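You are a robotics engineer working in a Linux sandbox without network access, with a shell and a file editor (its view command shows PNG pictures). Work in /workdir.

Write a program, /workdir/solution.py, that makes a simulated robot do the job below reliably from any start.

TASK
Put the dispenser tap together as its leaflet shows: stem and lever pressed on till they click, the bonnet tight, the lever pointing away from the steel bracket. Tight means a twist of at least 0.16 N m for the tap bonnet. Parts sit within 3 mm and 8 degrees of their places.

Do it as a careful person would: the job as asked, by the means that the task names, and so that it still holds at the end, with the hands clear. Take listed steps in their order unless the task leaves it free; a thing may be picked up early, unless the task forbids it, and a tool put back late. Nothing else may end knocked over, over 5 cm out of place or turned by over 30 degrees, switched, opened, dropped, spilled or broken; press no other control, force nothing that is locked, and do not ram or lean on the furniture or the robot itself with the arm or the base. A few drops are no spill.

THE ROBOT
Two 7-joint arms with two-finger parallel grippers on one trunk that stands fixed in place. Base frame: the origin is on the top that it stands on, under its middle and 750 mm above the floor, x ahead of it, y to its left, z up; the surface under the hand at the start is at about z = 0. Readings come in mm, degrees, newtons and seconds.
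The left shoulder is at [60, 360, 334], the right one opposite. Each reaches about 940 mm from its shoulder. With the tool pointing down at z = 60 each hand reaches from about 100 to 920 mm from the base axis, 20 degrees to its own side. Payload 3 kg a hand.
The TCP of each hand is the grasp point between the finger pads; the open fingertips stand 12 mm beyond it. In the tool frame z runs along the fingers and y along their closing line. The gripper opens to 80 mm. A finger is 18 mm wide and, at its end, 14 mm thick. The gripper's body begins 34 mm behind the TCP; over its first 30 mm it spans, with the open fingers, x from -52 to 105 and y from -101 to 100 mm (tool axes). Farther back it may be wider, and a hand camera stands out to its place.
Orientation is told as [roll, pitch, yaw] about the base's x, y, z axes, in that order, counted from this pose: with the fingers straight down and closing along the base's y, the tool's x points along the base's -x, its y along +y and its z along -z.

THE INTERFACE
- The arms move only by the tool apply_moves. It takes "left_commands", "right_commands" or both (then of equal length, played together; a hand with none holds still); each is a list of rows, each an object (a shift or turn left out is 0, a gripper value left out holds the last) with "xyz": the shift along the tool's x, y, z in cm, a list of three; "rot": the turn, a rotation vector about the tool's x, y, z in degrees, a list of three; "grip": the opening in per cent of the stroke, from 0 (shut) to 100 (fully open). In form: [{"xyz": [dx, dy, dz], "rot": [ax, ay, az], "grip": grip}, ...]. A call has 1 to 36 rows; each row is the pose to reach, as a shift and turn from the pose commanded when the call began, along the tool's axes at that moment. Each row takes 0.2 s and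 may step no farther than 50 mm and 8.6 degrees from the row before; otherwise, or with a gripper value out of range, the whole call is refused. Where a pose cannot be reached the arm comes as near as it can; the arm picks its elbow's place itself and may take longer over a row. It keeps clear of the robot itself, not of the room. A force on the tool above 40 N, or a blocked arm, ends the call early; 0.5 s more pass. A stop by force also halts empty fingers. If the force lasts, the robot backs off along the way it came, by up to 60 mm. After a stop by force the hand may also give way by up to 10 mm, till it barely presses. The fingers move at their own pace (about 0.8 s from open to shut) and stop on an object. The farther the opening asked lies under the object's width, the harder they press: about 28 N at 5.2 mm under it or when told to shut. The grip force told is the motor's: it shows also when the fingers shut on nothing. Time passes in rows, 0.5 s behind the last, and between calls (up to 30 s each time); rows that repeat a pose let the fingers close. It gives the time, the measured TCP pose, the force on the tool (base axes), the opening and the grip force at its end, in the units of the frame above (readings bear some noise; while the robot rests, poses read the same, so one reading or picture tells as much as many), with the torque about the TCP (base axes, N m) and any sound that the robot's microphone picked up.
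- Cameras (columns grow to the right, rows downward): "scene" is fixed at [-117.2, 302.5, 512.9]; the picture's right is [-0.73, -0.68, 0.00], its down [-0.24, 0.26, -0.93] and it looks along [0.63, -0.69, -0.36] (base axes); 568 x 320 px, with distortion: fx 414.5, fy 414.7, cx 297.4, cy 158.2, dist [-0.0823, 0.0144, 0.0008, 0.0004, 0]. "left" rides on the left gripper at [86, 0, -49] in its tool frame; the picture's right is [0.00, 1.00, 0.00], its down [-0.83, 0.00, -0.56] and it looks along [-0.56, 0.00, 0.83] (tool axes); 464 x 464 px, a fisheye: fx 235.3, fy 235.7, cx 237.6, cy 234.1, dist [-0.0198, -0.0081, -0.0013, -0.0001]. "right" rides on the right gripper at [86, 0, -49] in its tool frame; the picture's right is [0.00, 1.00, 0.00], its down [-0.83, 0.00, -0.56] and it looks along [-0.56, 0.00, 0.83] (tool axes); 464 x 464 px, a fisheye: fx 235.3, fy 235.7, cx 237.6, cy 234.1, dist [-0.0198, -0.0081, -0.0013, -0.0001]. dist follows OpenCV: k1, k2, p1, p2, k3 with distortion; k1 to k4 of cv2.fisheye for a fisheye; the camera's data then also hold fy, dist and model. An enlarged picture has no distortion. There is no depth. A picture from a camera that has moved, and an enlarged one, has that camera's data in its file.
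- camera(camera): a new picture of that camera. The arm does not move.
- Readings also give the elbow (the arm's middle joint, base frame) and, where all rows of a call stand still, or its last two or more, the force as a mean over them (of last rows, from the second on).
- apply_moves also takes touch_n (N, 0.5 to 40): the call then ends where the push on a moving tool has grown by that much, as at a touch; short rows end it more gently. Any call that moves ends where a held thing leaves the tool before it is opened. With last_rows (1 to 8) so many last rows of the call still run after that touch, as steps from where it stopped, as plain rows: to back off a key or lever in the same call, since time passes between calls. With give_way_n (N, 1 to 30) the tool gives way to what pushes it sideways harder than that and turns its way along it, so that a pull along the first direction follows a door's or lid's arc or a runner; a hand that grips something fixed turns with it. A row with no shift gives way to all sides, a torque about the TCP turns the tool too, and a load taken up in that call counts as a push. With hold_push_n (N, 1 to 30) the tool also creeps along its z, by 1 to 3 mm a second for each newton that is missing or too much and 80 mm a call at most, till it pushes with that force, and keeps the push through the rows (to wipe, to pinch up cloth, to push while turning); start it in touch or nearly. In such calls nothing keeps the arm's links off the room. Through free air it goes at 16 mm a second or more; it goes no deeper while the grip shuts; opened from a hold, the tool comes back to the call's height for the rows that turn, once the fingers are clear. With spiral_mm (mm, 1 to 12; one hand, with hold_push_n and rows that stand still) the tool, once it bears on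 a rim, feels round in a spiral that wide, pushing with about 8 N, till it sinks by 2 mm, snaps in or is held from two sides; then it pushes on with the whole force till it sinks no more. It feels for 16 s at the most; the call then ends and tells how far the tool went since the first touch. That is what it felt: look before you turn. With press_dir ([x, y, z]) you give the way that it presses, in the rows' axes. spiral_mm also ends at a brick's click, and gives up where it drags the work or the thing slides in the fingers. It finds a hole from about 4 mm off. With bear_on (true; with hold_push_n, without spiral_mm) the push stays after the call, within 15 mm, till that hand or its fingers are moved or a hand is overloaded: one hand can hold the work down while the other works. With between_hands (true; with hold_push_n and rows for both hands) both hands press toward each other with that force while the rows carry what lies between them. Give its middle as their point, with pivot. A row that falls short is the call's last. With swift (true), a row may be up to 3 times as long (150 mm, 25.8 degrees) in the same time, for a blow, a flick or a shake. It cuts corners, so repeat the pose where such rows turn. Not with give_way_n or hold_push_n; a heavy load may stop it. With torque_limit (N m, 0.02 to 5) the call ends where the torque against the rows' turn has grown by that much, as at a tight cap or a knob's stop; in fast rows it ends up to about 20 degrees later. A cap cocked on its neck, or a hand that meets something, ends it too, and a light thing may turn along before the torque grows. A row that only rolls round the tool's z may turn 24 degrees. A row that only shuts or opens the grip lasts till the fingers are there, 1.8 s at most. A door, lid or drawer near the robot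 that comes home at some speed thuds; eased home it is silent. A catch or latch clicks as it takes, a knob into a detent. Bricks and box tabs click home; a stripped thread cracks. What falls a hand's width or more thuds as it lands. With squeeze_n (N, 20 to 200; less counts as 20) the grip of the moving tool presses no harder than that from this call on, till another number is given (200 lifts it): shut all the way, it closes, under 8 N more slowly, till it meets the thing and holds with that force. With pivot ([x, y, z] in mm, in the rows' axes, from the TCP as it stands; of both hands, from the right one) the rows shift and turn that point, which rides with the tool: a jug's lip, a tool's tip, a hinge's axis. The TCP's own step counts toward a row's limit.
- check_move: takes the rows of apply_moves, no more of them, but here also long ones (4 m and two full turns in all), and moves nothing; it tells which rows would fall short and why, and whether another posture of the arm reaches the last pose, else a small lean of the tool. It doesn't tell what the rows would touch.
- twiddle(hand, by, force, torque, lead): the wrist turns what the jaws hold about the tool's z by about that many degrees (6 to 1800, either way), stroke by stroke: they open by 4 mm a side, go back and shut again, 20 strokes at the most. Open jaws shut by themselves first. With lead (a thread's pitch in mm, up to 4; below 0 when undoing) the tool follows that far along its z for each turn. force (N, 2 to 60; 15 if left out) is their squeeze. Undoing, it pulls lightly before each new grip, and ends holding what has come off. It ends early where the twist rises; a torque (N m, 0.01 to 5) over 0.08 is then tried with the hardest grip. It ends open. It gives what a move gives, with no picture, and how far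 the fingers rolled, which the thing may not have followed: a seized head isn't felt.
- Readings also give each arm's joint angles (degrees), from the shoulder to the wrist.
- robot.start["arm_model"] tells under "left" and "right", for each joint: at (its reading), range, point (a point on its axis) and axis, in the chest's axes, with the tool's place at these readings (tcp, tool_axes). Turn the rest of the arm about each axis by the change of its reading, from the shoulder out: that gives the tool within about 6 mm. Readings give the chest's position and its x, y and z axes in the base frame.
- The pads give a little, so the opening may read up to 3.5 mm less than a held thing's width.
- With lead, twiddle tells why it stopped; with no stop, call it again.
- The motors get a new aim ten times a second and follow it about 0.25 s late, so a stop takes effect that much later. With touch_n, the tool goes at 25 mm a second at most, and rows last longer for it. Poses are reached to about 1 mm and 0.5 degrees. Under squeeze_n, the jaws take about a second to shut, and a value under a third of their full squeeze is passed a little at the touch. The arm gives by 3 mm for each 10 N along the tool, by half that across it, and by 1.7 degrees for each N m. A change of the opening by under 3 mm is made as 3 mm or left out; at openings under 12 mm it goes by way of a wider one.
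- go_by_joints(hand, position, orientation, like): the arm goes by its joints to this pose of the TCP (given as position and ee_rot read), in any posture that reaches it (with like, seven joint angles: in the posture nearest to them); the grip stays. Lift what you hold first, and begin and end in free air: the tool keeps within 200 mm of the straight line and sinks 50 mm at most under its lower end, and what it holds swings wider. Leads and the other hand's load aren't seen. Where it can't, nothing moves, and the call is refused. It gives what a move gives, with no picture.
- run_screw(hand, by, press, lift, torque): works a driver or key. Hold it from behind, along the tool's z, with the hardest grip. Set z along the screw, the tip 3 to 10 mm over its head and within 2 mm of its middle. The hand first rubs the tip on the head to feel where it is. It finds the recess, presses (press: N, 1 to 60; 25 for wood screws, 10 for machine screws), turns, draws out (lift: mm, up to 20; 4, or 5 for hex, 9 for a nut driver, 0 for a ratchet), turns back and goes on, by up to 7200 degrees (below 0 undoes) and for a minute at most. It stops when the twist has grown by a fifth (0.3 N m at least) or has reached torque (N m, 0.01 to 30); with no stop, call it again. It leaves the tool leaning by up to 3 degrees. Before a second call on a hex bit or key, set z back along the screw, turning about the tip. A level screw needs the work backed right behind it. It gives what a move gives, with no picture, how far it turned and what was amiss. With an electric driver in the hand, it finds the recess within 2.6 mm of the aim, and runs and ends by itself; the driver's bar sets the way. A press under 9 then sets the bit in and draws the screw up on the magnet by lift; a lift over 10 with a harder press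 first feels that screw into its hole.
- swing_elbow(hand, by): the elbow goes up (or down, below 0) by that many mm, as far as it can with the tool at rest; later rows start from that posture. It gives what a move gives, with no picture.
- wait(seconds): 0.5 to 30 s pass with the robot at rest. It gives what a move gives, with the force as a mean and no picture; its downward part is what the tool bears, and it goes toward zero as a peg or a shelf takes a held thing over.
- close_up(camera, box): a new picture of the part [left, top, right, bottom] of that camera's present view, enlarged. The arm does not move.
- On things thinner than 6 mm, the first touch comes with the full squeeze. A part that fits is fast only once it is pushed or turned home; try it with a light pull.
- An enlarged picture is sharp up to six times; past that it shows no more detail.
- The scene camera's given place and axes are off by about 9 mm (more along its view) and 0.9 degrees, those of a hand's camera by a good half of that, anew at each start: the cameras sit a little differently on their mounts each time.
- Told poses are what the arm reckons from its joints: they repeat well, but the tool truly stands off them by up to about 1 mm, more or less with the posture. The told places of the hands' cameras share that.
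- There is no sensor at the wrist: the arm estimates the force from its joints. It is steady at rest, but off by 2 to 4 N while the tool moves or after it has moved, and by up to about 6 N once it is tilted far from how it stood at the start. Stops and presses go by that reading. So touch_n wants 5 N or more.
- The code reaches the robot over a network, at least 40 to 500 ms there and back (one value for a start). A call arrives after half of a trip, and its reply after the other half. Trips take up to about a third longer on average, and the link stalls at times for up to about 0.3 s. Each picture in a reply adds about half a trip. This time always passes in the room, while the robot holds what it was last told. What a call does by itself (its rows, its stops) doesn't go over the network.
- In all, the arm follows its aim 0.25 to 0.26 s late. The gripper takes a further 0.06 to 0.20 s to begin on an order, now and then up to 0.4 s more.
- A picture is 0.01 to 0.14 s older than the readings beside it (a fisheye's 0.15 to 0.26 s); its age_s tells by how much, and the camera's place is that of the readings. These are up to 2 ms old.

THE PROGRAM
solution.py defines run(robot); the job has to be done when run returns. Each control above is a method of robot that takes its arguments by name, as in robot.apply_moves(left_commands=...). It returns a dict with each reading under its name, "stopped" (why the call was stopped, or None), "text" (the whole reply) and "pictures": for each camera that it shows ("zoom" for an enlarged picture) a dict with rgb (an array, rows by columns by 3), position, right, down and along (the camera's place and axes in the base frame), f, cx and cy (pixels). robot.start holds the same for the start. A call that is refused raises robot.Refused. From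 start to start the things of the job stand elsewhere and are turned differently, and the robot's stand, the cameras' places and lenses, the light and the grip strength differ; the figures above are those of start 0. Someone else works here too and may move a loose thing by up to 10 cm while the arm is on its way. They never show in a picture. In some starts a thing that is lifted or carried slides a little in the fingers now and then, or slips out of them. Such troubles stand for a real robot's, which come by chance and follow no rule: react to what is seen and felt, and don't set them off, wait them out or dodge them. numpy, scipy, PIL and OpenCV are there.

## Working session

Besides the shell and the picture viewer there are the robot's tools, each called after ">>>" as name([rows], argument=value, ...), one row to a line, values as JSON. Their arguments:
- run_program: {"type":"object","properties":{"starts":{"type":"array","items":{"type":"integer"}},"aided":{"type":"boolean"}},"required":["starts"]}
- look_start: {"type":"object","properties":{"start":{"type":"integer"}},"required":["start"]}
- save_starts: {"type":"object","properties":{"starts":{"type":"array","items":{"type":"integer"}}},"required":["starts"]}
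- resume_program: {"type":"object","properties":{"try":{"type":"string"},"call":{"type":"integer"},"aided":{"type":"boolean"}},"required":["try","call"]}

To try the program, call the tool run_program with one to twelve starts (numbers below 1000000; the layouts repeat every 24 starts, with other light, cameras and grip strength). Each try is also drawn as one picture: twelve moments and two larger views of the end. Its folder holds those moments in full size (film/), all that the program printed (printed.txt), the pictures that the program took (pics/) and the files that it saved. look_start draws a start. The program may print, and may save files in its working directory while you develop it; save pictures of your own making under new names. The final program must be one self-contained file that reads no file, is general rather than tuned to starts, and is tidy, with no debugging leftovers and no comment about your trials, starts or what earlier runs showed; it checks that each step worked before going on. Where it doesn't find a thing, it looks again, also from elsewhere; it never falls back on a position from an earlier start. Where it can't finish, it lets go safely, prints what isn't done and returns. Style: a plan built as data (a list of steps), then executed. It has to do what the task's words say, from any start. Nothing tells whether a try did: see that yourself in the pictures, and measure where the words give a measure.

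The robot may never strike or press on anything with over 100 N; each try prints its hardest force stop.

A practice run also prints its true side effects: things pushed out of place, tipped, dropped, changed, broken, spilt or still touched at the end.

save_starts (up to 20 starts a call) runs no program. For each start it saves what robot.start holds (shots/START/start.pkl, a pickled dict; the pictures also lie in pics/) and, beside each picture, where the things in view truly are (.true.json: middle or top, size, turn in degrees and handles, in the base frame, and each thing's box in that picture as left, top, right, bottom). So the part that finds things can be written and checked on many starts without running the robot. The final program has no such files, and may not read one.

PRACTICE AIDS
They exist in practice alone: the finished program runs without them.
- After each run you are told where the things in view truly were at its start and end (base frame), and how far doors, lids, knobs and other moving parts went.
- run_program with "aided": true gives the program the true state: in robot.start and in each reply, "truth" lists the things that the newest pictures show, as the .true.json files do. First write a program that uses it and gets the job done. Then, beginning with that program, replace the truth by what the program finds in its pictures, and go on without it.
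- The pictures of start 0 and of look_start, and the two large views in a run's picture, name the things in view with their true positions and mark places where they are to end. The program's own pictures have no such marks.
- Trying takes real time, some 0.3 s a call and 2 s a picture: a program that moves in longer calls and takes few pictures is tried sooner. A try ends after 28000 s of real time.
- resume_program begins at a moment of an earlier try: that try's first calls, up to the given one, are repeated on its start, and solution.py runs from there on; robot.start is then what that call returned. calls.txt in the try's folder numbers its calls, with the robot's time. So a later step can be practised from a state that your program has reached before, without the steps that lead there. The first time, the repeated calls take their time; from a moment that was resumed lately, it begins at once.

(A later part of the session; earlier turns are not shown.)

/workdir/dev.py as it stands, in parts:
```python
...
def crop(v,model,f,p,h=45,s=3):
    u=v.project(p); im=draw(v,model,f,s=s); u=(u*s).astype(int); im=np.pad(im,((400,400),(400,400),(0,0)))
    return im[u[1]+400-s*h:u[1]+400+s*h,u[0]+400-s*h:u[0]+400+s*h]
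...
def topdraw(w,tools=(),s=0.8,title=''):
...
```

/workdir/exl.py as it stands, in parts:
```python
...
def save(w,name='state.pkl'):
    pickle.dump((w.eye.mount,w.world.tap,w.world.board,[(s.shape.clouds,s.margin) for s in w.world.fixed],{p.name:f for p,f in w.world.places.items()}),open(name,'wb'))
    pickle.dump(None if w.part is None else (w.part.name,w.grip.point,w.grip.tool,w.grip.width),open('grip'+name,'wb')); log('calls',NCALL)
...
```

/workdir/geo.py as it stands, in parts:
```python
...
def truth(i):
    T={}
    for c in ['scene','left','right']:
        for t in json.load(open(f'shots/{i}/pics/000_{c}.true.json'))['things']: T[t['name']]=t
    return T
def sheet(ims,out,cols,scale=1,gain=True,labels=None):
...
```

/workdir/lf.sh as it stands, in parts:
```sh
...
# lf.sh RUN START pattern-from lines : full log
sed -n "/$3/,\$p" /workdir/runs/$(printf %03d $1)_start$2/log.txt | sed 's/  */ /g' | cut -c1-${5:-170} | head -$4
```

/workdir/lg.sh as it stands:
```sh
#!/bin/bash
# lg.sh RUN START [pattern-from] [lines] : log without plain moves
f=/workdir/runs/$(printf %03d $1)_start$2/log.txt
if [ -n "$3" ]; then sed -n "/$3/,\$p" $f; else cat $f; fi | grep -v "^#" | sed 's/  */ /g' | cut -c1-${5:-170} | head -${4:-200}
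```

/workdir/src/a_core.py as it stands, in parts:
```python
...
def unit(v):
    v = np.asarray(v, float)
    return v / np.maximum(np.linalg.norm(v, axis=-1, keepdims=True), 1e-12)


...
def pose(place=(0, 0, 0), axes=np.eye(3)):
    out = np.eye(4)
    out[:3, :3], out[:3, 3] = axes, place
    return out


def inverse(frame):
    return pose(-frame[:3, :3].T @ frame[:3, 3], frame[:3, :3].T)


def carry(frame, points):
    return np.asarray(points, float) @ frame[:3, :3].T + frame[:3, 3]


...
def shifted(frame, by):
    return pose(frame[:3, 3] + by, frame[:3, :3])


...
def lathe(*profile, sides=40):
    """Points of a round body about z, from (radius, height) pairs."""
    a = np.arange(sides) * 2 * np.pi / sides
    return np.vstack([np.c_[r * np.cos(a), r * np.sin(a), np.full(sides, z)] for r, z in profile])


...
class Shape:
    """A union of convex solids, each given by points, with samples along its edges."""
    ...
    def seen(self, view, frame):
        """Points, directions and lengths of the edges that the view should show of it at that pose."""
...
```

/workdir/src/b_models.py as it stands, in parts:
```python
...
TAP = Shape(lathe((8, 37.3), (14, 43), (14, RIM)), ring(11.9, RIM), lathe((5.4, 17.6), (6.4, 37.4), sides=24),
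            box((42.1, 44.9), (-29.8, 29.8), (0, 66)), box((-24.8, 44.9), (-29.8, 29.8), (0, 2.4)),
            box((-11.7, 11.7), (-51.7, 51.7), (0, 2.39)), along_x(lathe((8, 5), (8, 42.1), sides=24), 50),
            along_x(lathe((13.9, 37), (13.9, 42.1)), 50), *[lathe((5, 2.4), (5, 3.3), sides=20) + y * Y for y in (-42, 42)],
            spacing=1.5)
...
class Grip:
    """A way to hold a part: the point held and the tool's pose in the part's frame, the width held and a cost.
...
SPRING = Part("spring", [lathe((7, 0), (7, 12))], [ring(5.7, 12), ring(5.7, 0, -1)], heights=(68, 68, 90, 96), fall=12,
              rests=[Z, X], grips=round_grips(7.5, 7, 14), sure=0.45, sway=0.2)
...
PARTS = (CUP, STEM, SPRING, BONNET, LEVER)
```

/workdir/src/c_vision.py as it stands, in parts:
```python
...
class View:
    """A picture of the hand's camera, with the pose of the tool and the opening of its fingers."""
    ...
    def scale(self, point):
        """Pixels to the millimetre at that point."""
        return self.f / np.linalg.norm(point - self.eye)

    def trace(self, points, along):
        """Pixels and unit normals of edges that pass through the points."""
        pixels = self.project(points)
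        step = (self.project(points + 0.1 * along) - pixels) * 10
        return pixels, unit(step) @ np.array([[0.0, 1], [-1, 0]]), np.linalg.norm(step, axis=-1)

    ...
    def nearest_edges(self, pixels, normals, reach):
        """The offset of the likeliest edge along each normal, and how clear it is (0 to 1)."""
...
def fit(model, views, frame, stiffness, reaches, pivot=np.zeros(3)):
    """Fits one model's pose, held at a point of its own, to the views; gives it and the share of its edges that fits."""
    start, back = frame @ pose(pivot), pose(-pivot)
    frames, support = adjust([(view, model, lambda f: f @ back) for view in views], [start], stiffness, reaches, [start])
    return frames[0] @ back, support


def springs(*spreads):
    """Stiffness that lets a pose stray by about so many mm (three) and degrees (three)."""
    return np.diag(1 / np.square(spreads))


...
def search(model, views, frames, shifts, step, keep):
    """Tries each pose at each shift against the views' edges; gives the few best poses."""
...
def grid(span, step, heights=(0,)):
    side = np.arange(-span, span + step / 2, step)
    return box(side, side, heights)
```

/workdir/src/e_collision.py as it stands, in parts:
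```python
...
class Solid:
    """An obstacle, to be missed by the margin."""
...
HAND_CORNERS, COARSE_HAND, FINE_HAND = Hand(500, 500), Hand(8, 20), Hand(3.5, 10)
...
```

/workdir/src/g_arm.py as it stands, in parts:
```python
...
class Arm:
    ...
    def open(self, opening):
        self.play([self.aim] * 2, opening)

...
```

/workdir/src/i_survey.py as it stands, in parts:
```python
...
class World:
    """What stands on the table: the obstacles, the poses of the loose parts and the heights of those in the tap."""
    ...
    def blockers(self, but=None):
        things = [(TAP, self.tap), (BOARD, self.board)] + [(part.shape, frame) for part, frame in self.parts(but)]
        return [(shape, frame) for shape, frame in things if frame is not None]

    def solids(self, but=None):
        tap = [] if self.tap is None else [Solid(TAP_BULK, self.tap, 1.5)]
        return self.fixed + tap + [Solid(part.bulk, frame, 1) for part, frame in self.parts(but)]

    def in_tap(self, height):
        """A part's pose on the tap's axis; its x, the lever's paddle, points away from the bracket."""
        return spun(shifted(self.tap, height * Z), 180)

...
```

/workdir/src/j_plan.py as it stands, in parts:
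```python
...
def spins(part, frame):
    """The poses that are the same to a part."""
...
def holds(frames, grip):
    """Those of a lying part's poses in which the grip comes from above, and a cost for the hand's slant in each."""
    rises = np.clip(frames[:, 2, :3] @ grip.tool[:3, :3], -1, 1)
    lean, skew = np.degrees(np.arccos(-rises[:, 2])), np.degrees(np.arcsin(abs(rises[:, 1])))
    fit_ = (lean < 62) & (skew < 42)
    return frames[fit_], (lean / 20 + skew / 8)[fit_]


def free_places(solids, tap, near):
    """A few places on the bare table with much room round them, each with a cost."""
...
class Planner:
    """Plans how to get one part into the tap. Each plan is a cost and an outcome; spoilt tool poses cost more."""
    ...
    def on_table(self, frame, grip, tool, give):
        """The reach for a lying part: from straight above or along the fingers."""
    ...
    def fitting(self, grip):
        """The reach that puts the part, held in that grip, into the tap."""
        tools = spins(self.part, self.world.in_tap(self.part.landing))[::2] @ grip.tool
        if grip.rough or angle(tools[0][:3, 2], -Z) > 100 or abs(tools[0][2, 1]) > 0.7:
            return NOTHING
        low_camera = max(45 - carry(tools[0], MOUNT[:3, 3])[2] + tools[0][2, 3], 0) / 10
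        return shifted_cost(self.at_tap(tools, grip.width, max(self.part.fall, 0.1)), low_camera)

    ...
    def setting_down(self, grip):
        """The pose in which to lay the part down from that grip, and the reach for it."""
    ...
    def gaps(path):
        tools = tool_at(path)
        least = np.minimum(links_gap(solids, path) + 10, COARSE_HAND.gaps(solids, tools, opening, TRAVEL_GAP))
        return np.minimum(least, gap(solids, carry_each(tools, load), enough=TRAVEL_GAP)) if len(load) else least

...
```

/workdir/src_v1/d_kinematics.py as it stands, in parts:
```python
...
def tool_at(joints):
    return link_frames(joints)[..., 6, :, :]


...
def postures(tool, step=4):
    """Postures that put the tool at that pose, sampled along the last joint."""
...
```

View /workdir/v/m1.png

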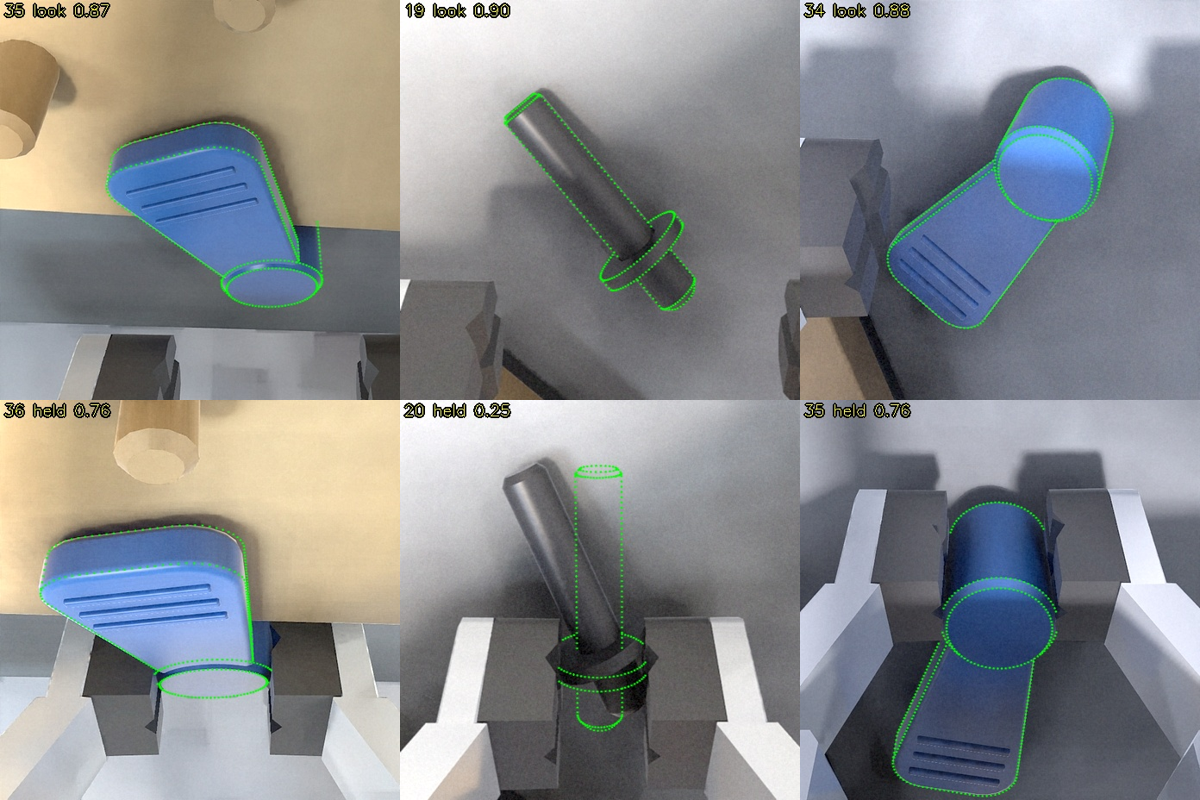

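```bash
cd /workdir && cat >> dev.py <<'E'
def loadmoment(run,start,n):
    r='/workdir/runs/%03d_start%d'%(run,start); o=pickle.load(open(r+'/o%03d.pkl'%n,'rb')); N={p.name:p for p in PARTS}
    import os
    st=[f for f in sorted(glob.glob(r+'/state*.pkl'),key=lambda f:int(f.split('state')[-1][:-4])) if os.path.getmtime(f)<=os.path.getmtime(r+'/o%03d.pkl'%n)]
    d=pickle.load(open((st or sorted(glob.glob(r+'/state*.pkl'),key=lambda f:int(f.split('state')[-1][:-4])))[-1],'rb'))
    w=World(); w.tap,w.board=o['tap'],o['board']; w.fixed=[Solid(c,margin=m) for c,m in o.get('fixed',d['fixed'])]
    w.places={N[k]:f for k,f in o['places'].items()}; w.seated={N[k]:h for k,h in o.get('seated',d['seated']).items()}
    v=View(o['pic'],o['tool'],o['op'],inverse(o['tool'])@o['camera'])
    return w,v,o
E
cat > t10.py <<'E'
from dev import *
for st,n in ((3,36),(4,20),(5,35)):
    w,v,o=loadmoment(24,st,n); name,guess,point,tool,width,lifted=o['extra']; part={p.name:p for p in PARTS}[name]
    g=Grip(point,inverse(o['frames'][0])@o['tool'],width)
    P=Planner(w,part,np.array([0,-20,0,140,0,40,0.]),[])
    print(st,[p.name for p in w.seated],len(P.rests),P.fitting(g)[0],P.setting_down(g)[0])
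    print(g.tool)
    for c,rank,f in P.rests[:4]:
        for same in holds(spins(part,f)[::2],g)[0]:
            T=same@g.tool
            print('  ',T[:3,3],HAND_CORNERS.gaps(P.solids,[T],width+10,10),P.on_table(same,g,T,3)[0])
E
OMP_NUM_THREADS=1 python3 t10.py
```

```text
3 ['seal cup', 'stem', 'spring', 'bonnet'] 144 inf inf
[[ 0.94 -0.19 -0.27 -4.65]
 [-0.2  -0.98  0.02  0.91]
 [-0.27  0.03 -0.96 17.58]
 [ 0.    0.    0.    1.  ]]
   [ 424.55 -193.9    21.39] [-36.27] inf
   [ 426.16 -201.75   21.39] [-53.31] inf
   [ 431.49 -207.74   21.39] [-52.33] inf
   [ 439.09 -210.26   21.39] [-42.59] inf
4 ['seal cup'] 36 inf inf
[[ 0.5  -0.   -0.87  7.  ]
 [ 0.    1.    0.    0.41]
 [ 0.87 -0.    0.5   5.21]
 [ 0.    0.    0.    1.  ]]
   [ 406.9  -114.78   15.06] [-17.46] inf
   [ 406.74 -118.23   13.93] [-18.41] inf
   [ 406.8  -111.23   14.33] [-58.37] inf
   [ 408.86 -121.28   15.06] [-0.09] inf
   [ 410.44 -124.34   13.93] [-18.41] inf
   [ 406.99 -118.25   14.33] [-26.02] inf
   [ 413.8  -125.92   15.06] [1.5] inf
   [ 416.71 -127.79   13.93] [-18.41] inf
   [ 410.67 -124.24   14.33] [-18.15] inf
   [ 420.41 -127.47   15.06] [-14.07] inf
   [ 423.85 -127.64   13.93] [-46.16] inf
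   [ 416.85 -127.58   14.33] [-18.15] inf
5 ['seal cup', 'stem', 'spring', 'bonnet'] 144 inf 25.03873250836763
[[-0.94 -0.22 -0.27 -4.77]
 [-0.2   0.98 -0.07 -1.03]
 [ 0.28 -0.01 -0.96 12.69]
 [ 0.    0.    0.    1.  ]]
   [ 402.61 -115.25   16.91] [-22.74] inf
   [ 405.45 -123.8    16.91] [-26.78] inf
   [ 412.2  -129.79   16.91] [-24.77] inf
   [ 421.03 -131.61   16.91] [-29.71] inf
```

```bash
cd /workdir && cat > t10.py <<'E'
from dev import *
ims=[]
for st,n in ((3,36),(4,20),(5,35)):
    w,v,o=loadmoment(24,st,n); name,guess,point,tool,width,lifted=o['extra']; part={p.name:p for p in PARTS}[name]
    g=Grip(point,inverse(o['frames'][0])@o['tool'],width)
    P=Planner(w,part,np.array([0,-20,0,140,0,40,0.]),[])
    print(st,w.tap[:2,3],free_places(P.solids[1:],w.tap,tool_at(P.near)[:3,3]))
    TT=[]
    for c,rank,f in P.rests[:12:3]:
        for same in holds(spins(part,f)[::2],g)[0][:1]:
            T=same@g.tool; TT.append((T,width+10))
            print('  ',T[:3,3],np.array([HAND_CORNERS.gaps([s],[T],width+10,10)[0] for s in P.solids]).round())
    T=w.in_tap(part.landing)@g.tool
    print('  fit',T[:3,3],np.array([FINE_HAND.gaps([s],[T],width+5,10)[0] for s in P.solids]).round(1),len(postures(T)))
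    ims.append(topdraw(w,TT[:2]+[(T,width)]))
sheet(ims,'v/m1.png',3,gain=False)
E
OMP_NUM_THREADS=1 python3 t10.py
```

```text
3 [ 338.43 -314.81] [(np.float64(0.0), array([ 440.  , -194.81,    0.  ])), (np.float64(0.7716521107926564), array([ 360.  , -194.81,    0.  ])), (np.float64(1.176551463548817), array([ 460.  , -354.81,    0.  ]))]
   [ 424.55 -193.9    21.39] [ -6.  10. -30.  10. -36.  10.   6.  10.  10.  10.  10.]
   [ 439.09 -210.26   21.39] [ -6.  10.  -2.  10. -43.  10.  10.  10.  10.  10.  10.]
   [ 455.45 -195.72   21.39] [ -6.  10.  10.  10. -37.  10.   5.  10.  10.  10.  10.]
   [ 440.91 -179.36   21.39] [ -6.  10. -17.  10.  10.  10.  -4.  10.  10.  10.  10.]
  fit [ 343.07 -315.71  101.87] [10.  10.  10.  10.  10.  10.  10.  10.   6.7  7.7  3.2] 84
4 [ 336.96 -214.38] [(np.float64(0.0), array([ 420.  , -114.38,    0.  ])), (np.float64(0.46507974735460245), array([340.  , -94.38,   0.  ])), (np.float64(0.6062666553015807), array([ 520.  , -474.38,    0.  ]))]
   [ 406.9  -114.78   15.06] [  2.  10.  10.  10. -17.  10.  -6.  10.  10.  10.  10.]
   [ 420.41 -127.47   15.06] [  2.  10. -14.  10.  10.  10.   3.  10.  10.  10.  10.]
   [ 433.1  -113.97   15.06] [  2.  10.   6.  10. -18.  10.  10.  10.  10.  10.  10.]
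   [ 419.59 -101.28   15.06] [  2.  10. -16.  10. -11.  10.  10.  10.  10.  10.  10.]
  fit [ 329.96 -214.77   63.03] [-62.3  10.   10.   10.   10.   -0.5  -5.7  10.   10.   10.   -1.3] 46
5 [ 338.61 -214.21] [(np.float64(0.0), array([ 420.  , -114.21,    0.  ])), (np.float64(0.4066331249092112), array([320.  , -94.21,   0.  ])), (np.float64(1.3081466265764519), array([240.  , -94.21,   0.  ]))]
   [ 402.61 -115.25   16.91] [  1.  10.   4.  10. -23.  10.  10.  10.  10.  10.  10.]
   [ 421.03 -131.61   16.91] [  1.  10.  -1.  10. -30.  10.  10.  10.  10.  10.  10.]
   [ 437.39 -113.18   16.91] [  1.  10.  10.  10. -15.  10.   6.  10.  10.  10.  10.]
   [418.97 -96.82  16.91] [ 1. 10. -7. 10. 10. 10.  3.  8.  1. -3. -7.]
  fit [ 343.38 -213.17   97.95] [10.  10.  10.  10.  10.  10.  10.  10.   7.   3.5 -0.9] 114
```

View /workdir/v/m1.png

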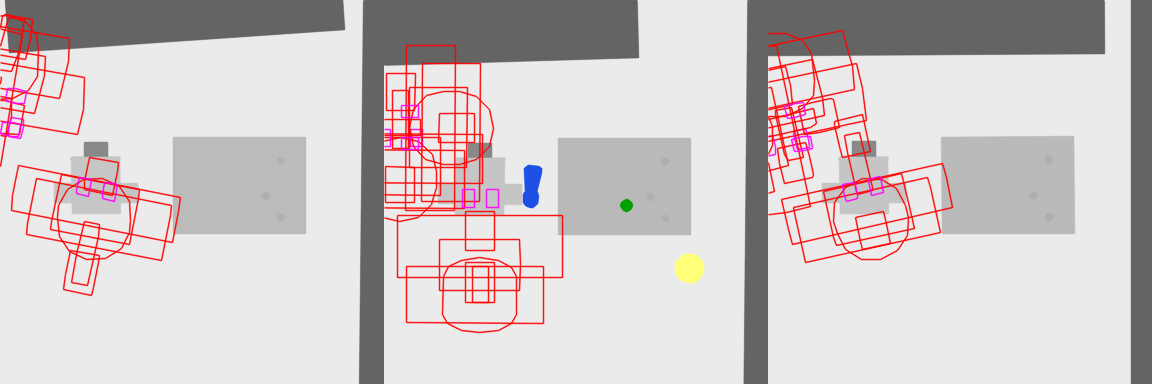

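```bash
cd /workdir && for s in 1 5; do ./lg.sh 24 $s "STEP put the spring" 60 150 | sed '/STEP put the bonnet/,$d' | grep -v "^ tap\|SUNK\|FEEL\|LET_GO\|mid \[.*TRUE.*\(cup\|bonnet\|lever\)" | head -24; echo; done
```

```text
STEP put the spring over the stem call 159 cpu 36
PICK spring cost 6 point [0. 0. 7.5] w 14 pitch 5 lean 5 goal [ 411.2 -394.8 14.5] open 24.0 q [ 55. 16. -50. 158. 62. 19. 51.] 1s
 o17 look spring mid [ 407.4 -401. -4.2] tilt 5.4 az 85 yaw -111.1 sup 0.82 TRUE [411.0, -393.0, 6.0] tilt 0
PICK NONE spring mid [ 407.4 -401. -4.2] tilt 5.4 az 85 yaw -105.0
FAILED the hand has no room round the spring
 o18 INTAP spring [ 1. -3.2 68.7] tilt 26.0 yaw 178.0 sup 0.43 TRUE [411.0, -393.0, 6.0] tilt 0
 o19 INTAP spring [ 2.2 1.9 65. ] tilt 13.3 yaw 179.9 sup 0.37 TRUE [411.0, -393.0, 6.0] tilt 0
PICK spring cost 10 point [0. 0. 7.5] w 14 pitch 15 lean 2 goal [ 341.8 -312.3 83.9] open 24.0 q [-48. 12. 66. 148. 154. -28. 49.] 2s
 o20 look spring mid [ 344.3 -312.9 70.9] tilt 13.3 az -6 yaw 174.4 sup 0.47 TRUE [411.0, -393.0, 6.0] tilt 0
 o21 look spring mid [ 345.4 -315.4 70.9] tilt 13.3 az -24 yaw 152.8 sup 0.51 TRUE [411.0, -393.0, 6.0] tilt 0
PICK spring cost 9 point [0. 0. 7.5] w 14 pitch 15 lean 2 goal [ 345.5 -315.4 83.9] open 24.0 q [-46. 12. 64. 147. 154. -29. 64.] 4s
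 o22 look spring mid [ 345.1 -313.6 70.9] tilt 13.3 az -34 yaw 146.1 sup 0.44 TRUE [411.0, -393.0, 6.0] tilt 0
 o23 look spring mid [ 350.4 -315.9 79.1] tilt 22.1 az -70 yaw 127.6 sup 0.44 TRUE [411.0, -393.0, 6.0] tilt 0
PICK spring cost 9 point [0. 0. 7.5] w 14 pitch 15 lean 19 goal [ 349.7 -318.5 89.2] open 31.1 q [-86. 27. 89. 151. 154. -23. 37.] 1s
 o24 look spring mid [ 344. -321.1 79.1] tilt 22.1 az -33 yaw -151.4 sup 0.48 TRUE [411.0, -393.0, 6.0] tilt 0
PICK spring cost 6 point [0. 0. 7.5] w 14 pitch 15 lean 37 goal [ 347.7 -324.1 86.1] open 26.3 q [-89. -33. 89. 152. 50. 79. 5.] 2s
 o25 look spring mid [ 339.9 -313.7 79.1] tilt 22.1 az -20 yaw -35.7 sup 0.63 TRUE [411.0, -393.0, 6.0] tilt 0
PICK spring cost 7 point [0. 0. 7.5] w 14 pitch 5 lean 27 goal [ 343.4 -314.9 86.7] open 24.0 q [-72. -31. 81. 157. 44. 68. -11.] 2s
 o26 look spring mid [ 337.6 -312.5 79.1] tilt 22.1 az 23 yaw 22.6 sup 0.46 TRUE [411.0, -393.0, 6.0] tilt 0
PICK spring cost 7 point [0. 0. 7.5] w 14 pitch 5 lean 27 goal [ 341.1 -311.1 86.7] open 24.0 q [-63. -30. 82. 157. 28. 60. -33.] 2s
 o27 look spring mid [ 333.1 -318. 79.1] tilt 22.1 az -18 yaw -18.2 sup 0.46 TRUE [411.0, -393.0, 6.0] tilt 0
PICK spring cost 13 point [0. 0. 7.5] w 14 pitch 10 lean 26 goal [ 334.5 -322.2 91.4] open 32.7 q [-64. -30. 78. 158. 33. 64. -79.] 12s
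 o28 look spring mid [ 331.9 -334. 105.5] tilt 37.4 az -75 yaw 19.8 sup 0.48 TRUE [411.0, -393.0, 6.0] tilt 0
PICK spring cost 8 point [0. 0. 7.5] w 14 pitch 15 lean 52 goal [ 333.5 -340.3 111. ] open 24.0 q [-104. -57. 86. 156. 71. 115. -1.] 1s

STEP put the spring over the stem call 123 cpu 30
PICK spring cost 5 point [0. 0. 7.5] w 14 pitch 5 lean 5 goal [ 405.3 -394.7 28.5] open 24.0 q [-100. -28. 107. 157. 64. 35. 0.] 1s
 o12 look spring mid [ 408.2 -397.9 13.5] tilt 2.2 az 98 yaw -48.7 sup 0.90 TRUE [404.0, -395.0, 20.0] tilt 0
PICK spring cost 6 point [0. 0. 7.5] w 14 pitch 15 lean 13 goal [ 409.4 -399. 26.8] open 24.0 q [-104. -38. 105. 152. 66. 53. -4.] 3s
 o13 look spring mid [ 403.3 -400.6 9.5] tilt 22.8 az -141 yaw -67.3 sup 0.22 TRUE [344.0, -360.0, 20.0] tilt 0
FAILED the spring is not where it was
 o14 INTAP spring [-2.4 -1.9 70.4] tilt 23.1 yaw -177.0 sup 0.42 TRUE [344.0, -360.0, 20.0] tilt 0
 o15 INTAP spring [-1.5 -2.5 66.7] tilt 25.0 yaw -175.6 sup 0.35 TRUE [344.0, -360.0, 20.0] tilt 0
PICK spring cost 12 point [0. 0. 7.5] w 14 pitch 30 lean 5 goal [ 336.7 -213.7 85.1] open 24.0 q [-33. -35. 75. 167. 66. 43. 63.] 3s
 o16 look spring mid [ 334.2 -213.1 72.2] tilt 25.0 az 96 yaw -84.0 sup 0.49 TRUE [344.0, -360.0, 20.0] tilt 0
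 o17 look spring mid [ 334.1 -212.1 72.2] tilt 25.0 az 99 yaw -79.5 sup 0.63 TRUE [344.0, -360.0, 20.0] tilt 0
FAILED the spring is not in the fingers
 o18 INTAP spring [ 2.1 -0.2 68.6] tilt 23.3 yaw -176.6 sup 0.43 TRUE [344.0, -360.0, 20.0] tilt 0
 o19 INTAP spring [-0.8 -1. 66. ] tilt 22.4 yaw -177.1 sup 0.29 TRUE [344.0, -360.0, 20.0] tilt 0
SURVEY tap [ 338.6 -214. -0. ] board [ 348.4 -394. -0.8] 
 lever mid [ 253.7 -473.4 5.9] tilt 22.0 az 26 yaw 25.7 TRUE [253.0, -473.0, 6.0] tilt 22 
 bonnet mid [ 335.1 -284. 10.4] tilt 0.0 az 55 yaw -1.0 TRUE [336.0, -285.0, 10.0] tilt 0 
 spring mid [ 344.6 -361. 20. ] tilt 0.0 az 155 yaw -1.5 TRUE [344.0, -360.0, 20.0] tilt 0
PICK spring cost 6 point [0. 0. 7.5] w 14 pitch 15 lean 15 goal [ 343.9 -359.4 28.3] open 24.0 q [ 72. 28. -71. 153. -133. -17. 26.] 6s
 o20 look spring mid [ 344.5 -360.2 20. ] tilt 0.0 az -87 yaw 111.5 sup 0.62 TRUE [344.0, -360.0, 20.0] tilt 0
 o21 look spring mid [ 345.3 -361. 20. ] tilt 0.0 az -92 yaw 130.8 sup 0.59 TRUE [344.0, -360.0, 20.0] tilt 0
 o22 held spring mid [ 345.2 -361.2 20. ] tilt 0.2 az -149 yaw 112.2 sup 0.79 point [ 0.1 -0. 7.1] moved [0.1 0.2 0. ] [-0. 0. -0.] TRUE [344.0, -360.
 o23 held spring mid [ 338.6 -213.9 122.7] tilt 0.1 az -85 yaw 164.9 sup 0.75 point [ 0.1 -0. 7.1] moved [-0. 0. 0.] [ 0. -0. 0.] TRUE [337.0, -214.0,
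 o24 held spring mid [ 338.5 -214.1 110.8] tilt 0.0 az -19 yaw 164.9 sup 0.76 point [ 0.1 -0. 7.1] moved [0. 0. 0.] [ 0. -0. 0.] TRUE [337.0, -214.0, 
```

```bash
cd /workdir && python3 - <<'E'
from PIL import Image
import numpy as np
fs=['1/o017','1/o018','1/o021','5/o012','5/o013','5/o020','5/o022','5/o024']
ims=[np.array(Image.open('runs/024_start%s.jpg'%f).resize((380,380))) for f in fs]
Image.fromarray(np.vstack([np.hstack(ims[:4]),np.hstack(ims[4:])])).save('v/m1.png')
E
```

```text
(no output)
```

View /workdir/v/m1.png

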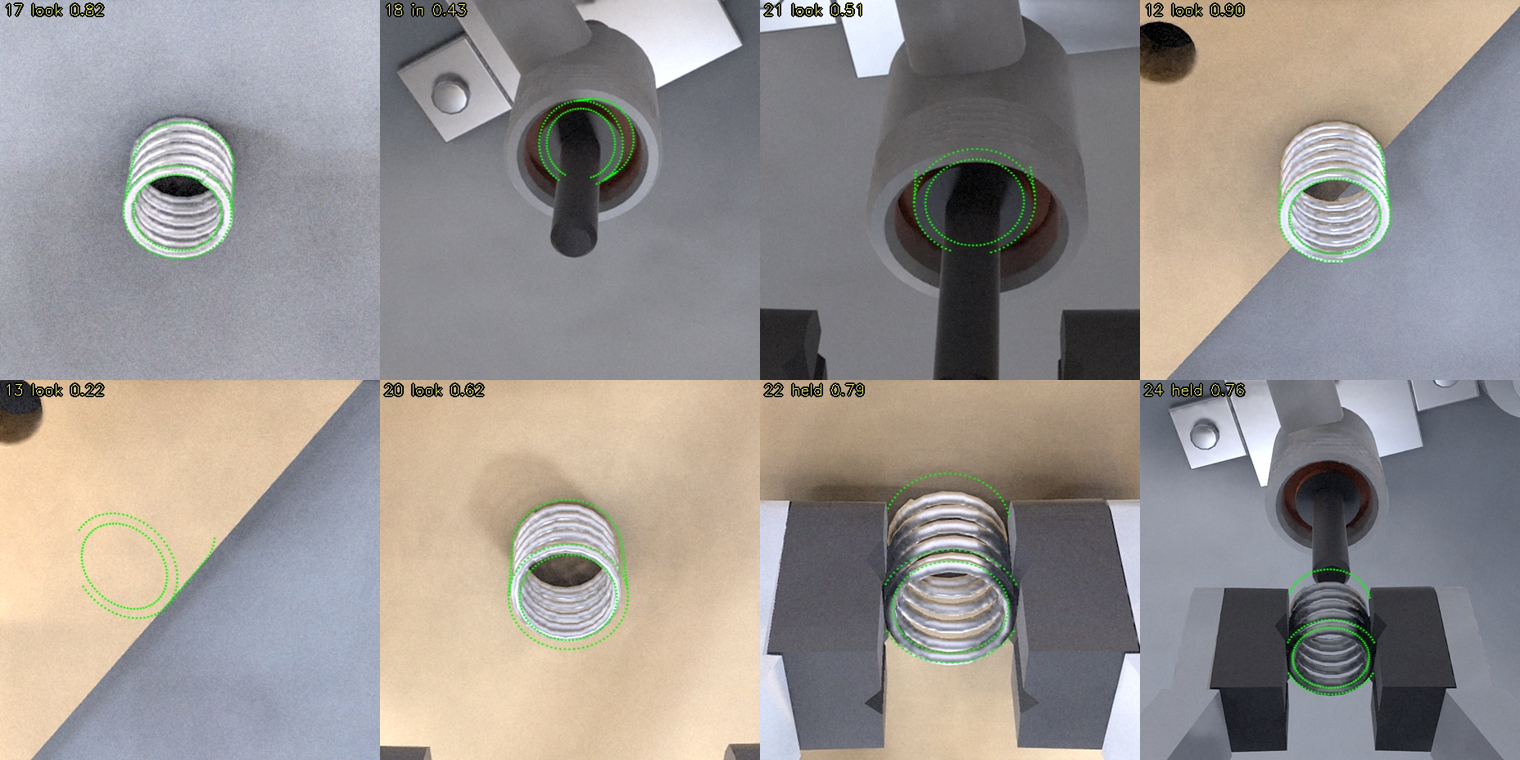

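```bash
cd /workdir && python3 -c "
from geo import truth
print(truth(5)['tap spring'])"; cat > t10.py <<'E'
from dev import *
import re
D=[]
for r in sorted(glob.glob('runs/02[34]_*')):
    for f in sorted(glob.glob(r+'/o*.pkl')):
        o=pickle.load(open(f,'rb'))
        if o['extra'] and o['extra'][0]=='spring' and o['label'].startswith('look'):
            t=o['truth']['tap spring']; c=np.array(t['centre']); fr=o['frames'][0]
            if np.linalg.norm(carry(fr,SPRING.middle)-c)<14 and t['tilt']<2:
                v=View(o['pic'],o['tool'],o['op'],inverse(o['tool'])@o['camera']); D.append((v,c,f))
print(len(D))
def mk(r,z0,z1,ri,zi): return Shape(lathe((r,z0),(r,z1)),lathe((ri,zi-0.1),(ri,zi+0.05)),spacing=0.8)
def score(p,ret=False):
    m=mk(*p); S=[];E=[]
    for v,c,f in D:
        g=pose((c[0],c[1],0 if c[2]<10 else 14)); g=search(m,[v],[g],grid(3,0.5),0.7,1)[0]
        fr,s=fit(m,[v],g,springs(9,9,0.02,.02,.02,30),[1,0.7,0.5,0.5],np.array([0,0,6.])); 
        own,al,ln=m.seen(v,fr); px,n,st=v.trace(carry(fr,own),al@fr[:3,:3].T); off,cl=v.nearest_edges(px,n,3)
        S.append((cl*np.exp(-(off/v.scale(c)/0.2)**2)).mean() if not ret else s); E.append(fr[:2,3]-c[:2])
    return (np.array(S),np.array(E)) if ret else -np.mean(S)
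p=np.array([6.6,0.6,11.5,5.3,11.5]); best=score(p)
for st in (0.3,0.15,0.07):
    for k in range(4):
        for d in (st,-st):
            while True:
                q=p.copy(); q[k]+=d; q[4]=q[2]; s=score(q)
                if s<best: best,p=s,q
                else: break
    print(p,best)
print(*score(p,True)); print(score([7,0,12,5.7,12],True)[0])
m=mk(*p); ims=[]
for v,c,f in D[:8]:
    g=pose((c[0],c[1],0 if c[2]<10 else 14)); g=search(m,[v],[g],grid(3,0.5),0.7,1)[0]
    fr,s=fit(m,[v],g,springs(9,9,0.02,.02,.02,30),[1,0.7,0.5,0.5],np.array([0,0,6.])); ims.append(crop(v,m,fr,c,h=100,s=2))
sheet(ims,'v/m1.png',4,gain=False)
E
OMP_NUM_THREADS=1 python3 t10.py
```

```text
{'name': 'tap spring', 'centre': [404.0, -395.0, 20.0], 'size': [14.0, 14.0, 12.0], 'yaw': -43.0, 'tilt': 0, 'foot_top_z': [14.0, 26.0]}
12
[ 6.3  0.9 11.5  5.3 11.5] -0.6762131494813822
[ 6.45  0.9  11.5   5.45 11.5 ] -0.7329024672079183
[ 6.38  0.9  11.43  5.52 11.43] -0.7520250307071191
[0.91 0.97 0.94 0.99 0.97 0.99 0.98 0.96 0.9  0.98 0.97 0.96] [[ 0.06 -1.18]
 [ 0.26 -0.85]
 [-0.98 -0.71]
 [-0.36 -0.58]
 [-0.49 -0.38]
 [-0.39 -0.38]
 [-0.34 -0.23]
 [ 0.11  0.17]
 [-0.62  0.15]
 [ 1.39  0.71]
 [ 0.89 -0.42]
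 [ 0.69 -0.25]]
[0.71 0.77 0.72 0.72 0.69 0.65 0.66 0.75 0.75 0.55 0.74 0.69]
```

View /workdir/v/m1.png

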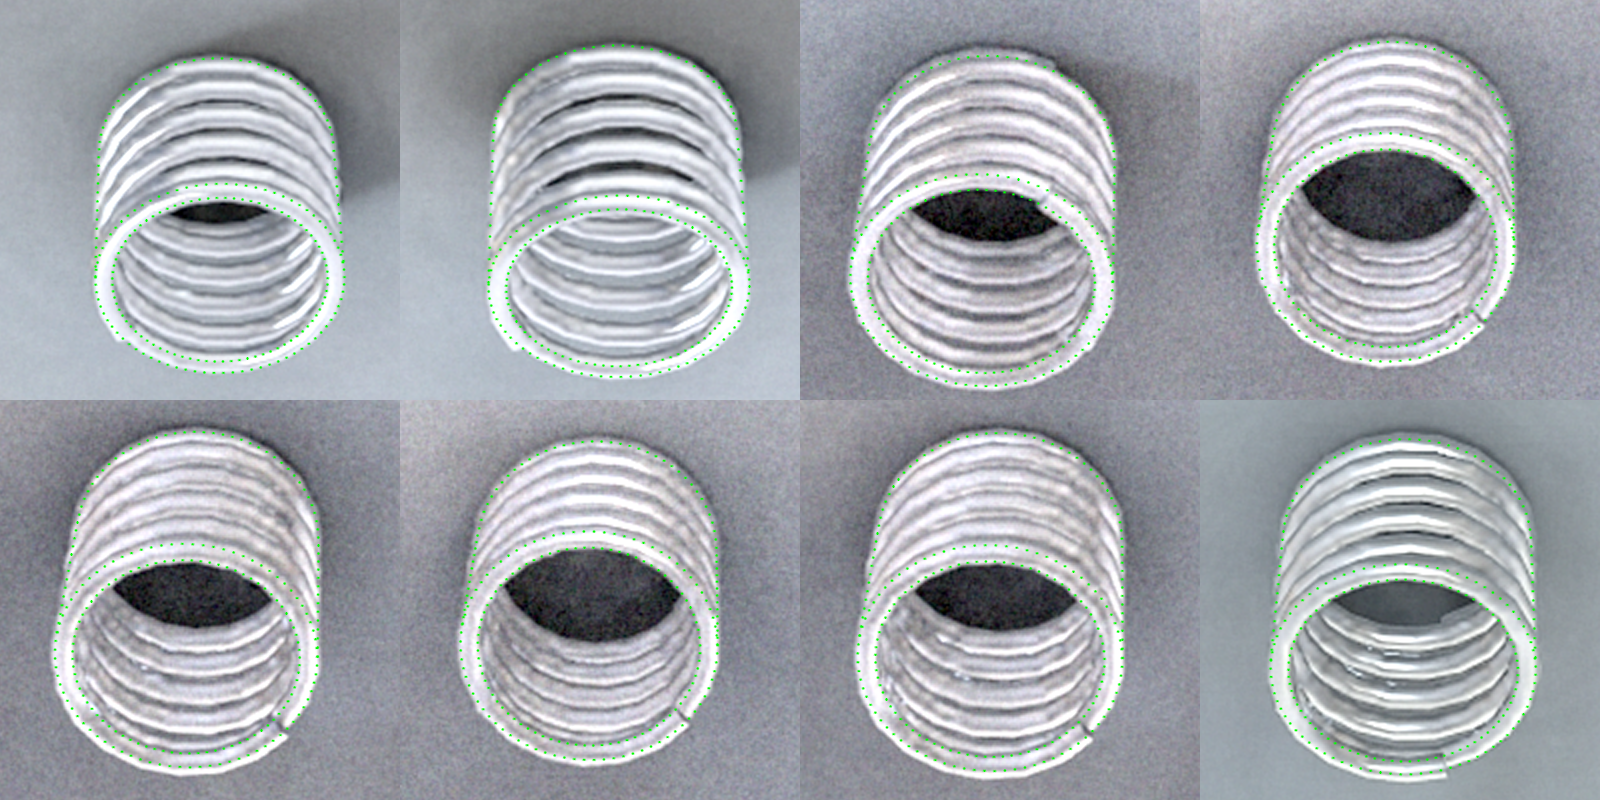

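```bash
cd /workdir && for s in 1 3 4 5; do echo start $s; grep "^SURVEY\|^  tap\|^SUNK\|^FEEL\|^STEP\|INTAP" runs/024_start$s/log.txt | sed 's/  */ /g; s/sight//; s/TRUE.*//; s/call.*//; s/board.*//' | awk '/^SUNK/{printf "%s ", $0; next} {print}' | grep -v "^STEP\|^FEEL" | cut -c1-210 | head -22; done 2>&1 | cut -c1-200 | head -80
```

```text
start 1
SURVEY tap [ 338.4 -314.9 -1.1] 
 tap [ 338. -314.1 -1. ] by [-0.5 0.8 0. ]  [-0.4 0.4 -0.8]
SUNK push 0.1 held at [ 338.3 -314.3 64.9]  tap [ 337.8 -313.7 -1. ] by [-0.3 0.7 0. ]  [-0.5 0.3 -0.8]
 o5 INTAP seal cup [-0. 0. 46.1] tilt 0.4 yaw 180.0 sup 0.47 
 tap [ 339. -313.8 -0.8] by [1. 0.3 0.3]  [ 0.5 0.7 -0.6]
 o6 INTAP seal cup [ 0.1 0.1 45.2] tilt 0.1 yaw 179.6 sup 0.66 
 tap [ 338. -313.8 -1.1] by [-0.3 0.3 -0. ]  [-0.1 0.4 -0.9]
SUNK push 2.9 held at [ 337.9 -314.7 57.7] SUNK push 16.8 held at [ 338.6 -314.3 56.2]  tap [ 337.5 -314.2 -1. ] by [-0.7 -0.2 0. ]  [-0.4 0.3 -0.9]
 o16 INTAP stem [ 0.1 0.2 57.2] tilt 0.3 yaw 178.9 sup 0.80 
 tap [ 337.3 -314. -1. ] by [-0.8 0.1 0. ]  [-0.4 0.3 -0.9]
 o18 INTAP spring [ 1. -3.2 68.7] tilt 26.0 yaw 178.0 sup 0.43 
 tap [ 336.9 -314.8 -1. ] by [-1.1 -0.8 0.1]  [-0.3 -0.4 -0.9]
 o19 INTAP spring [ 2.2 1.9 65. ] tilt 13.3 yaw 179.9 sup 0.37 
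 tap [ 338. -315.3 -0.8] by [ 0.2 -1.2 0.3]  [ 0.6 -0.4 -0.7]
 o35 INTAP spring [-2.5 -1.5 66.3] tilt 14.6 yaw 176.4 sup 0.32 
 tap [ 337.5 -314. -1. ] by [-0.3 0.2 0. ]  [-0.4 0.3 -0.9]
 o36 INTAP spring [-2.7 -0.6 66.3] tilt 28.3 yaw -169.5 sup 0.32 
SURVEY tap [ 337.8 -314.2 -1.1] 
 tap [ 337.9 -315.3 -0.8] by [ 0.1 -1.1 0.3]  [ 0.6 -0.4 -0.7]
 o39 INTAP spring [-2.3 -1.6 66.4] tilt 16.7 yaw 174.2 sup 0.31 
 tap [ 337. -314.9 -1. ] by [-0.8 -0.5 0.1]  [-0.3 -0.4 -0.9]
 o40 INTAP spring [ 0.4 2.1 65.7] tilt 19.1 yaw -176.4 sup 0.29 
start 3
SURVEY tap [ 337.8 -314.2 -1. ] 
 tap [ 338.6 -314.8 -0.7] by [ 0.7 -0.6 0.3]  [ 0.4 0.1 -0.9]
SUNK push 7.4 held at [ 338.6 -314.8 66.6]  tap [ 338.2 -315.4 -0.9] by [-0.1 -0.8 0.1]  [-0.3 -0.5 -0.8]
 o5 INTAP seal cup [ 0. -0. 46.5] tilt 0.3 yaw 179.6 sup 0.63 
 tap [ 338.4 -315. -0.8] by [ 0.1 -0. 0.2]  [ 0.2 0.4 -0.9]
SUNK push -0.9 held at [ 339.3 -314.6 57.6] SUNK push 15.7 held at [ 339.3 -313.7 51.9]  tap [ 339.1 -314.7 -0.7] by [0.7 0.2 0.3]  [ 0.5 -0. -0.9]
 o20 INTAP stem [-0. -0. 56.8] tilt 0.1 yaw 179.5 sup 0.89 
 tap [ 337.7 -314.9 -0.9] by [-0.7 0. 0.1]  [-0.5 -0.3 -0.8]
SUNK push 14.4 held at [ 338. -314.4 70.7]  tap [ 337.8 -314.5 -0.9] by [-0.6 0.4 0.1]  [-0.4 0.3 -0.9]
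 o26 INTAP spring [ 0. 0.1 67.5] tilt 0.1 yaw 179.6 sup 0.65 
 tap [ 339.2 -314.5 -0.7] by [1. 0.3 0.3]  [ 0.6 0.3 -0.7]
SUNK push 6.7 held at [ 339.3 -314.8 70.2]  tap [ 338.9 -314.5 -0.8] by [0.5 0.3 0.2]  [ 0.6 0.3 -0.7]
 o32 INTAP bonnet [-0.3 -0.1 66.7] tilt 0.2 yaw -179.2 sup 0.95 
 tap [ 338.3 -315.3 -1. ] by [-0.2 -0.6 0. ]  [-0.3 -0.4 -0.9]
 o33 INTAP bonnet [-0. 0.4 63.2] tilt 0.2 yaw 179.7 sup 0.99 
start 4
SURVEY tap [ 336.9 -214.5 -0.2] 
 tap [ 336.2 -213.7 -0.2] by [-0.6 0.8 -0. ]  [-0.6 -0. -0.8]
SUNK push 6.8 held at [ 336.8 -213.7 64.3]  tap [ 336.4 -214.1 -0.2] by [-0.1 -0.1 -0. ]  [-0.6 0. -0.8]
 o5 INTAP seal cup [-2.9 1.3 59.5] tilt 21.6 yaw -170.9 sup 0.56 
 tap [ 337.3 -214.2 -0.1] by [ 0.8 -0.2 0.1]  [ 0.6 -0. -0.8]
 o6 INTAP seal cup [-1.4 1.4 57.9] tilt 14.3 yaw 175.5 sup 0.75 
 tap [ 336.7 -214.5 -0.2] by [-0. -0.4 -0. ]  [ 0.5 0.3 -0.8]
 o9 INTAP seal cup [-1.2 1.7 57.7] tilt 14.2 yaw -179.9 sup 0.83 
 tap [ 336.1 -213.9 -0.2] by [-0.6 0.3 0. ]  [-0.6 -0. -0.8]
 o10 INTAP seal cup [-1.4 1.7 57.9] tilt 14.5 yaw -178.5 sup 0.77 
 tap [ 337.5 -214.8 -0.1] by [ 1. -0.7 0.1]  [ 0.4 0.4 -0.8]
SUNK push 1.7 held at [ 337.8 -214.5 59.4]  tap [ 337.3 -214.9 -0.1] by [ 0.6 -0.7 0.1]  [ 0.5 0.3 -0.8]
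 o16 INTAP seal cup [-6. 3.6 46.1] tilt 18.5 yaw -176.0 sup 0.38 
 tap [ 338.4 -214.9 -0.1] by [ 1.6 -0.6 0.1]  [-0.3 -0.5 -0.8]
 o17 INTAP seal cup [-0.4 -0.2 45.8] tilt 0.1 yaw 179.9 sup 0.65 
start 5
SURVEY tap [ 337.3 -213.4 -0. ] 
 tap [ 338.5 -213.8 0.1] by [ 1.1 -0.4 0.1]  [ 0.5 0.2 -0.8]
SUNK push 2.0 held at [ 338.9 -213.8 65.8]  tap [ 338.8 -213.8 0.2] by [ 0.7 -0.2 0.3]  [ 0.5 0.3 -0.8]
 o5 INTAP seal cup [-0.1 0.1 45.5] tilt 0.3 yaw -179.8 sup 0.76 
 tap [ 338.4 -213.6 -0. ] by [0.1 0.1 0. ]  [-0.1 0.4 -0.9]
SUNK push -3.0 held at [ 337.6 -213.9 57.2] SUNK push 17.2 held at [ 338.4 -213.8 55. ]  tap [ 339. -213.8 0.2] by [ 0.6 -0.1 0.2]  [ 0.5 0. -0.9]
 o11 INTAP stem [-0.1 0.2 57. ] tilt 0.9 yaw 179.7 sup 0.86 
 tap [ 338.5 -213.8 0.2] by [-0. -0.1 0.2]  [ 0.4 0.3 -0.9]
 o14 INTAP spring [-2.4 -1.9 70.4] tilt 23.1 yaw -177.0 sup 0.42 
 tap [ 338.6 -214.4 0. ] by [ 0.1 -0.6 0.1]  [-0.2 -0.4 -0.9]
 o15 INTAP spring [-1.5 -2.5 66.7] tilt 25.0 yaw -175.6 sup 0.35 
 tap [ 338.6 -214.9 -0. ] by [ 0. -1. 0.]  [-0.5 -0. -0.9]
 o18 INTAP spring [ 2.1 -0.2 68.6] tilt 23.3 yaw -176.6 sup 0.43 
 tap [ 338.6 -214. 0.1] by [ 0.1 -0. 0.2]  [ 0.4 -0.2 -0.9]
 o19 INTAP spring [-0.8 -1. 66. ] tilt 22.4 yaw -177.1 sup 0.29 
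SURVEY tap [ 338.6 -214. -0. ] 
 tap [ 338.8 -214.6 -0. ] by [ 0.2 -0.6 0. ]  [-0.5 0.1 -0.9]
SUNK push 4.2 held at [ 339. -214.9 72.1]  tap [ 338.6 -214.7 -0. ] by [ 0. -0.6 0. ]  [-0.5 -0. -0.9]
 o25 INTAP spring [-0. 0.1 69.2] tilt 0.2 yaw -179.3 sup 0.73 
 tap [ 338.8 -214.8 0.1] by [ 0.2 -0.7 0.1]  [ 0.3 0.6 -0.7]
SUNK push 2.9 held at [ 338.7 -214.8 67.6]  tap [ 338.7 -214.8 0. ] by [ 0.1 -0.6 0.1]  [ 0.3 0.6 -0.7]
 o31 INTAP bonnet [-0.1 -0.1 67.5] tilt 0.3 yaw 179.9 sup 0.90 
```

```bash
cd /workdir && sed -i 's/SPRING = Part("spring", .*/SPRING = Part("spring", [lathe((6, 0), (6.5, 0.7), (6.5, 11.4))], [ring(5.35, 11.4), ring(5.35, 0, -1)], heights=(68, 68, 90, 96), fall=12,/' src/b_models.py && cat > t10.py <<'E'
from dev import *
N={p.name:p for p in PARTS}
for st in (0,1,2,3,4,5):
    r='runs/024_start%d'%st; mount=pickle.load(open(sorted(glob.glob(r+'/state*.pkl'),key=lambda f:int(f.split('state')[-1][:-4]))[-1],'rb'))['mount']
    A=[];B=[];S=[]
    for f in sorted(glob.glob(r+'/o*.pkl')):
        o=pickle.load(open(f,'rb')); tap=o['tap']
        if np.linalg.norm(o['tool'][:2,3]-tap[:2,3])>25 or o['label'].startswith('look') or o['tool'][2,3]>128: continue
        v=View(o['pic'],o['tool'],o['op'],mount)
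        if o['label'].startswith('held'): v.blockers.append((N[o['extra'][0]].shape,o['frames'][0]))
        else: v.blockers.append((N[o['extra'][0]].shape,shifted(tap,Z*N[o['extra'][0]].seat)))
        a,s=fit(TAP,[v],tap,springs(0.6,0.6,0.15,0.02,0.02,0.1),[2.5,2,1.3,1,0.7,0.5])
        b,s2=fit(TAP,[v],tap,springs(2,2,2,0.02,0.02,0.1),[2.5,2,1.3,1,0.7,0.5,0.5,0.5])
        A.append(a[:3,3]);B.append(np.r_[b[:3,3],s,s2]); S.append(unit(tap[:3,3]+70*Z-v.eye))
    A,B,S=map(np.array,(A,B,S))
    k=lambda A:((A[:,:2]-A[:,:2].mean(0))*S[:,:2]).sum()/(((S[:,:2]-S[:,:2].mean(0))**2).sum())
    print(st,len(A),'fixed',A.mean(0),A.std(0),'k %.2f'%k(A),'free',B.mean(0),B.std(0)[:3],'k %.2f'%k(B))
E
OMP_NUM_THREADS=1 python3 t10.py
```

```text
0 12 fixed [ 337.62 -314.46    0.37] [0.32 0.38 0.04] k 0.32 free [ 337.68 -314.41    0.9     0.69    0.72] [0.31 0.39 0.24] k -0.30
1 8 fixed [ 338.   -314.48   -0.97] [0.63 0.67 0.07] k 1.35 free [ 337.8  -314.5    -0.1     0.51    0.61] [0.45 0.57 0.86] k 0.36
2 2 fixed [ 287.96 -365.14   -0.06] [0.32 0.11 0.07] k 0.57 free [ 287.93 -365.3     0.24    0.71    0.74] [0.36 0.05 0.41] k 0.08
3 6 fixed [ 338.6  -314.8    -0.83] [0.59 0.39 0.09] k 1.09 free [ 338.15 -314.86    0.44    0.62    0.71] [0.25 0.19 0.38] k -0.40
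4 9 fixed [ 336.99 -214.4    -0.15] [0.7  0.42 0.05] k 0.30 free [ 336.93 -214.39   -0.07    0.64    0.66] [0.89 0.44 0.5 ] k 0.17
5 6 fixed [ 338.84 -214.09    0.06] [0.43 0.46 0.08] k 0.06 free [ 338.7  -214.2     0.59    0.61    0.64] [0.49 0.5  0.26] k -0.38
```

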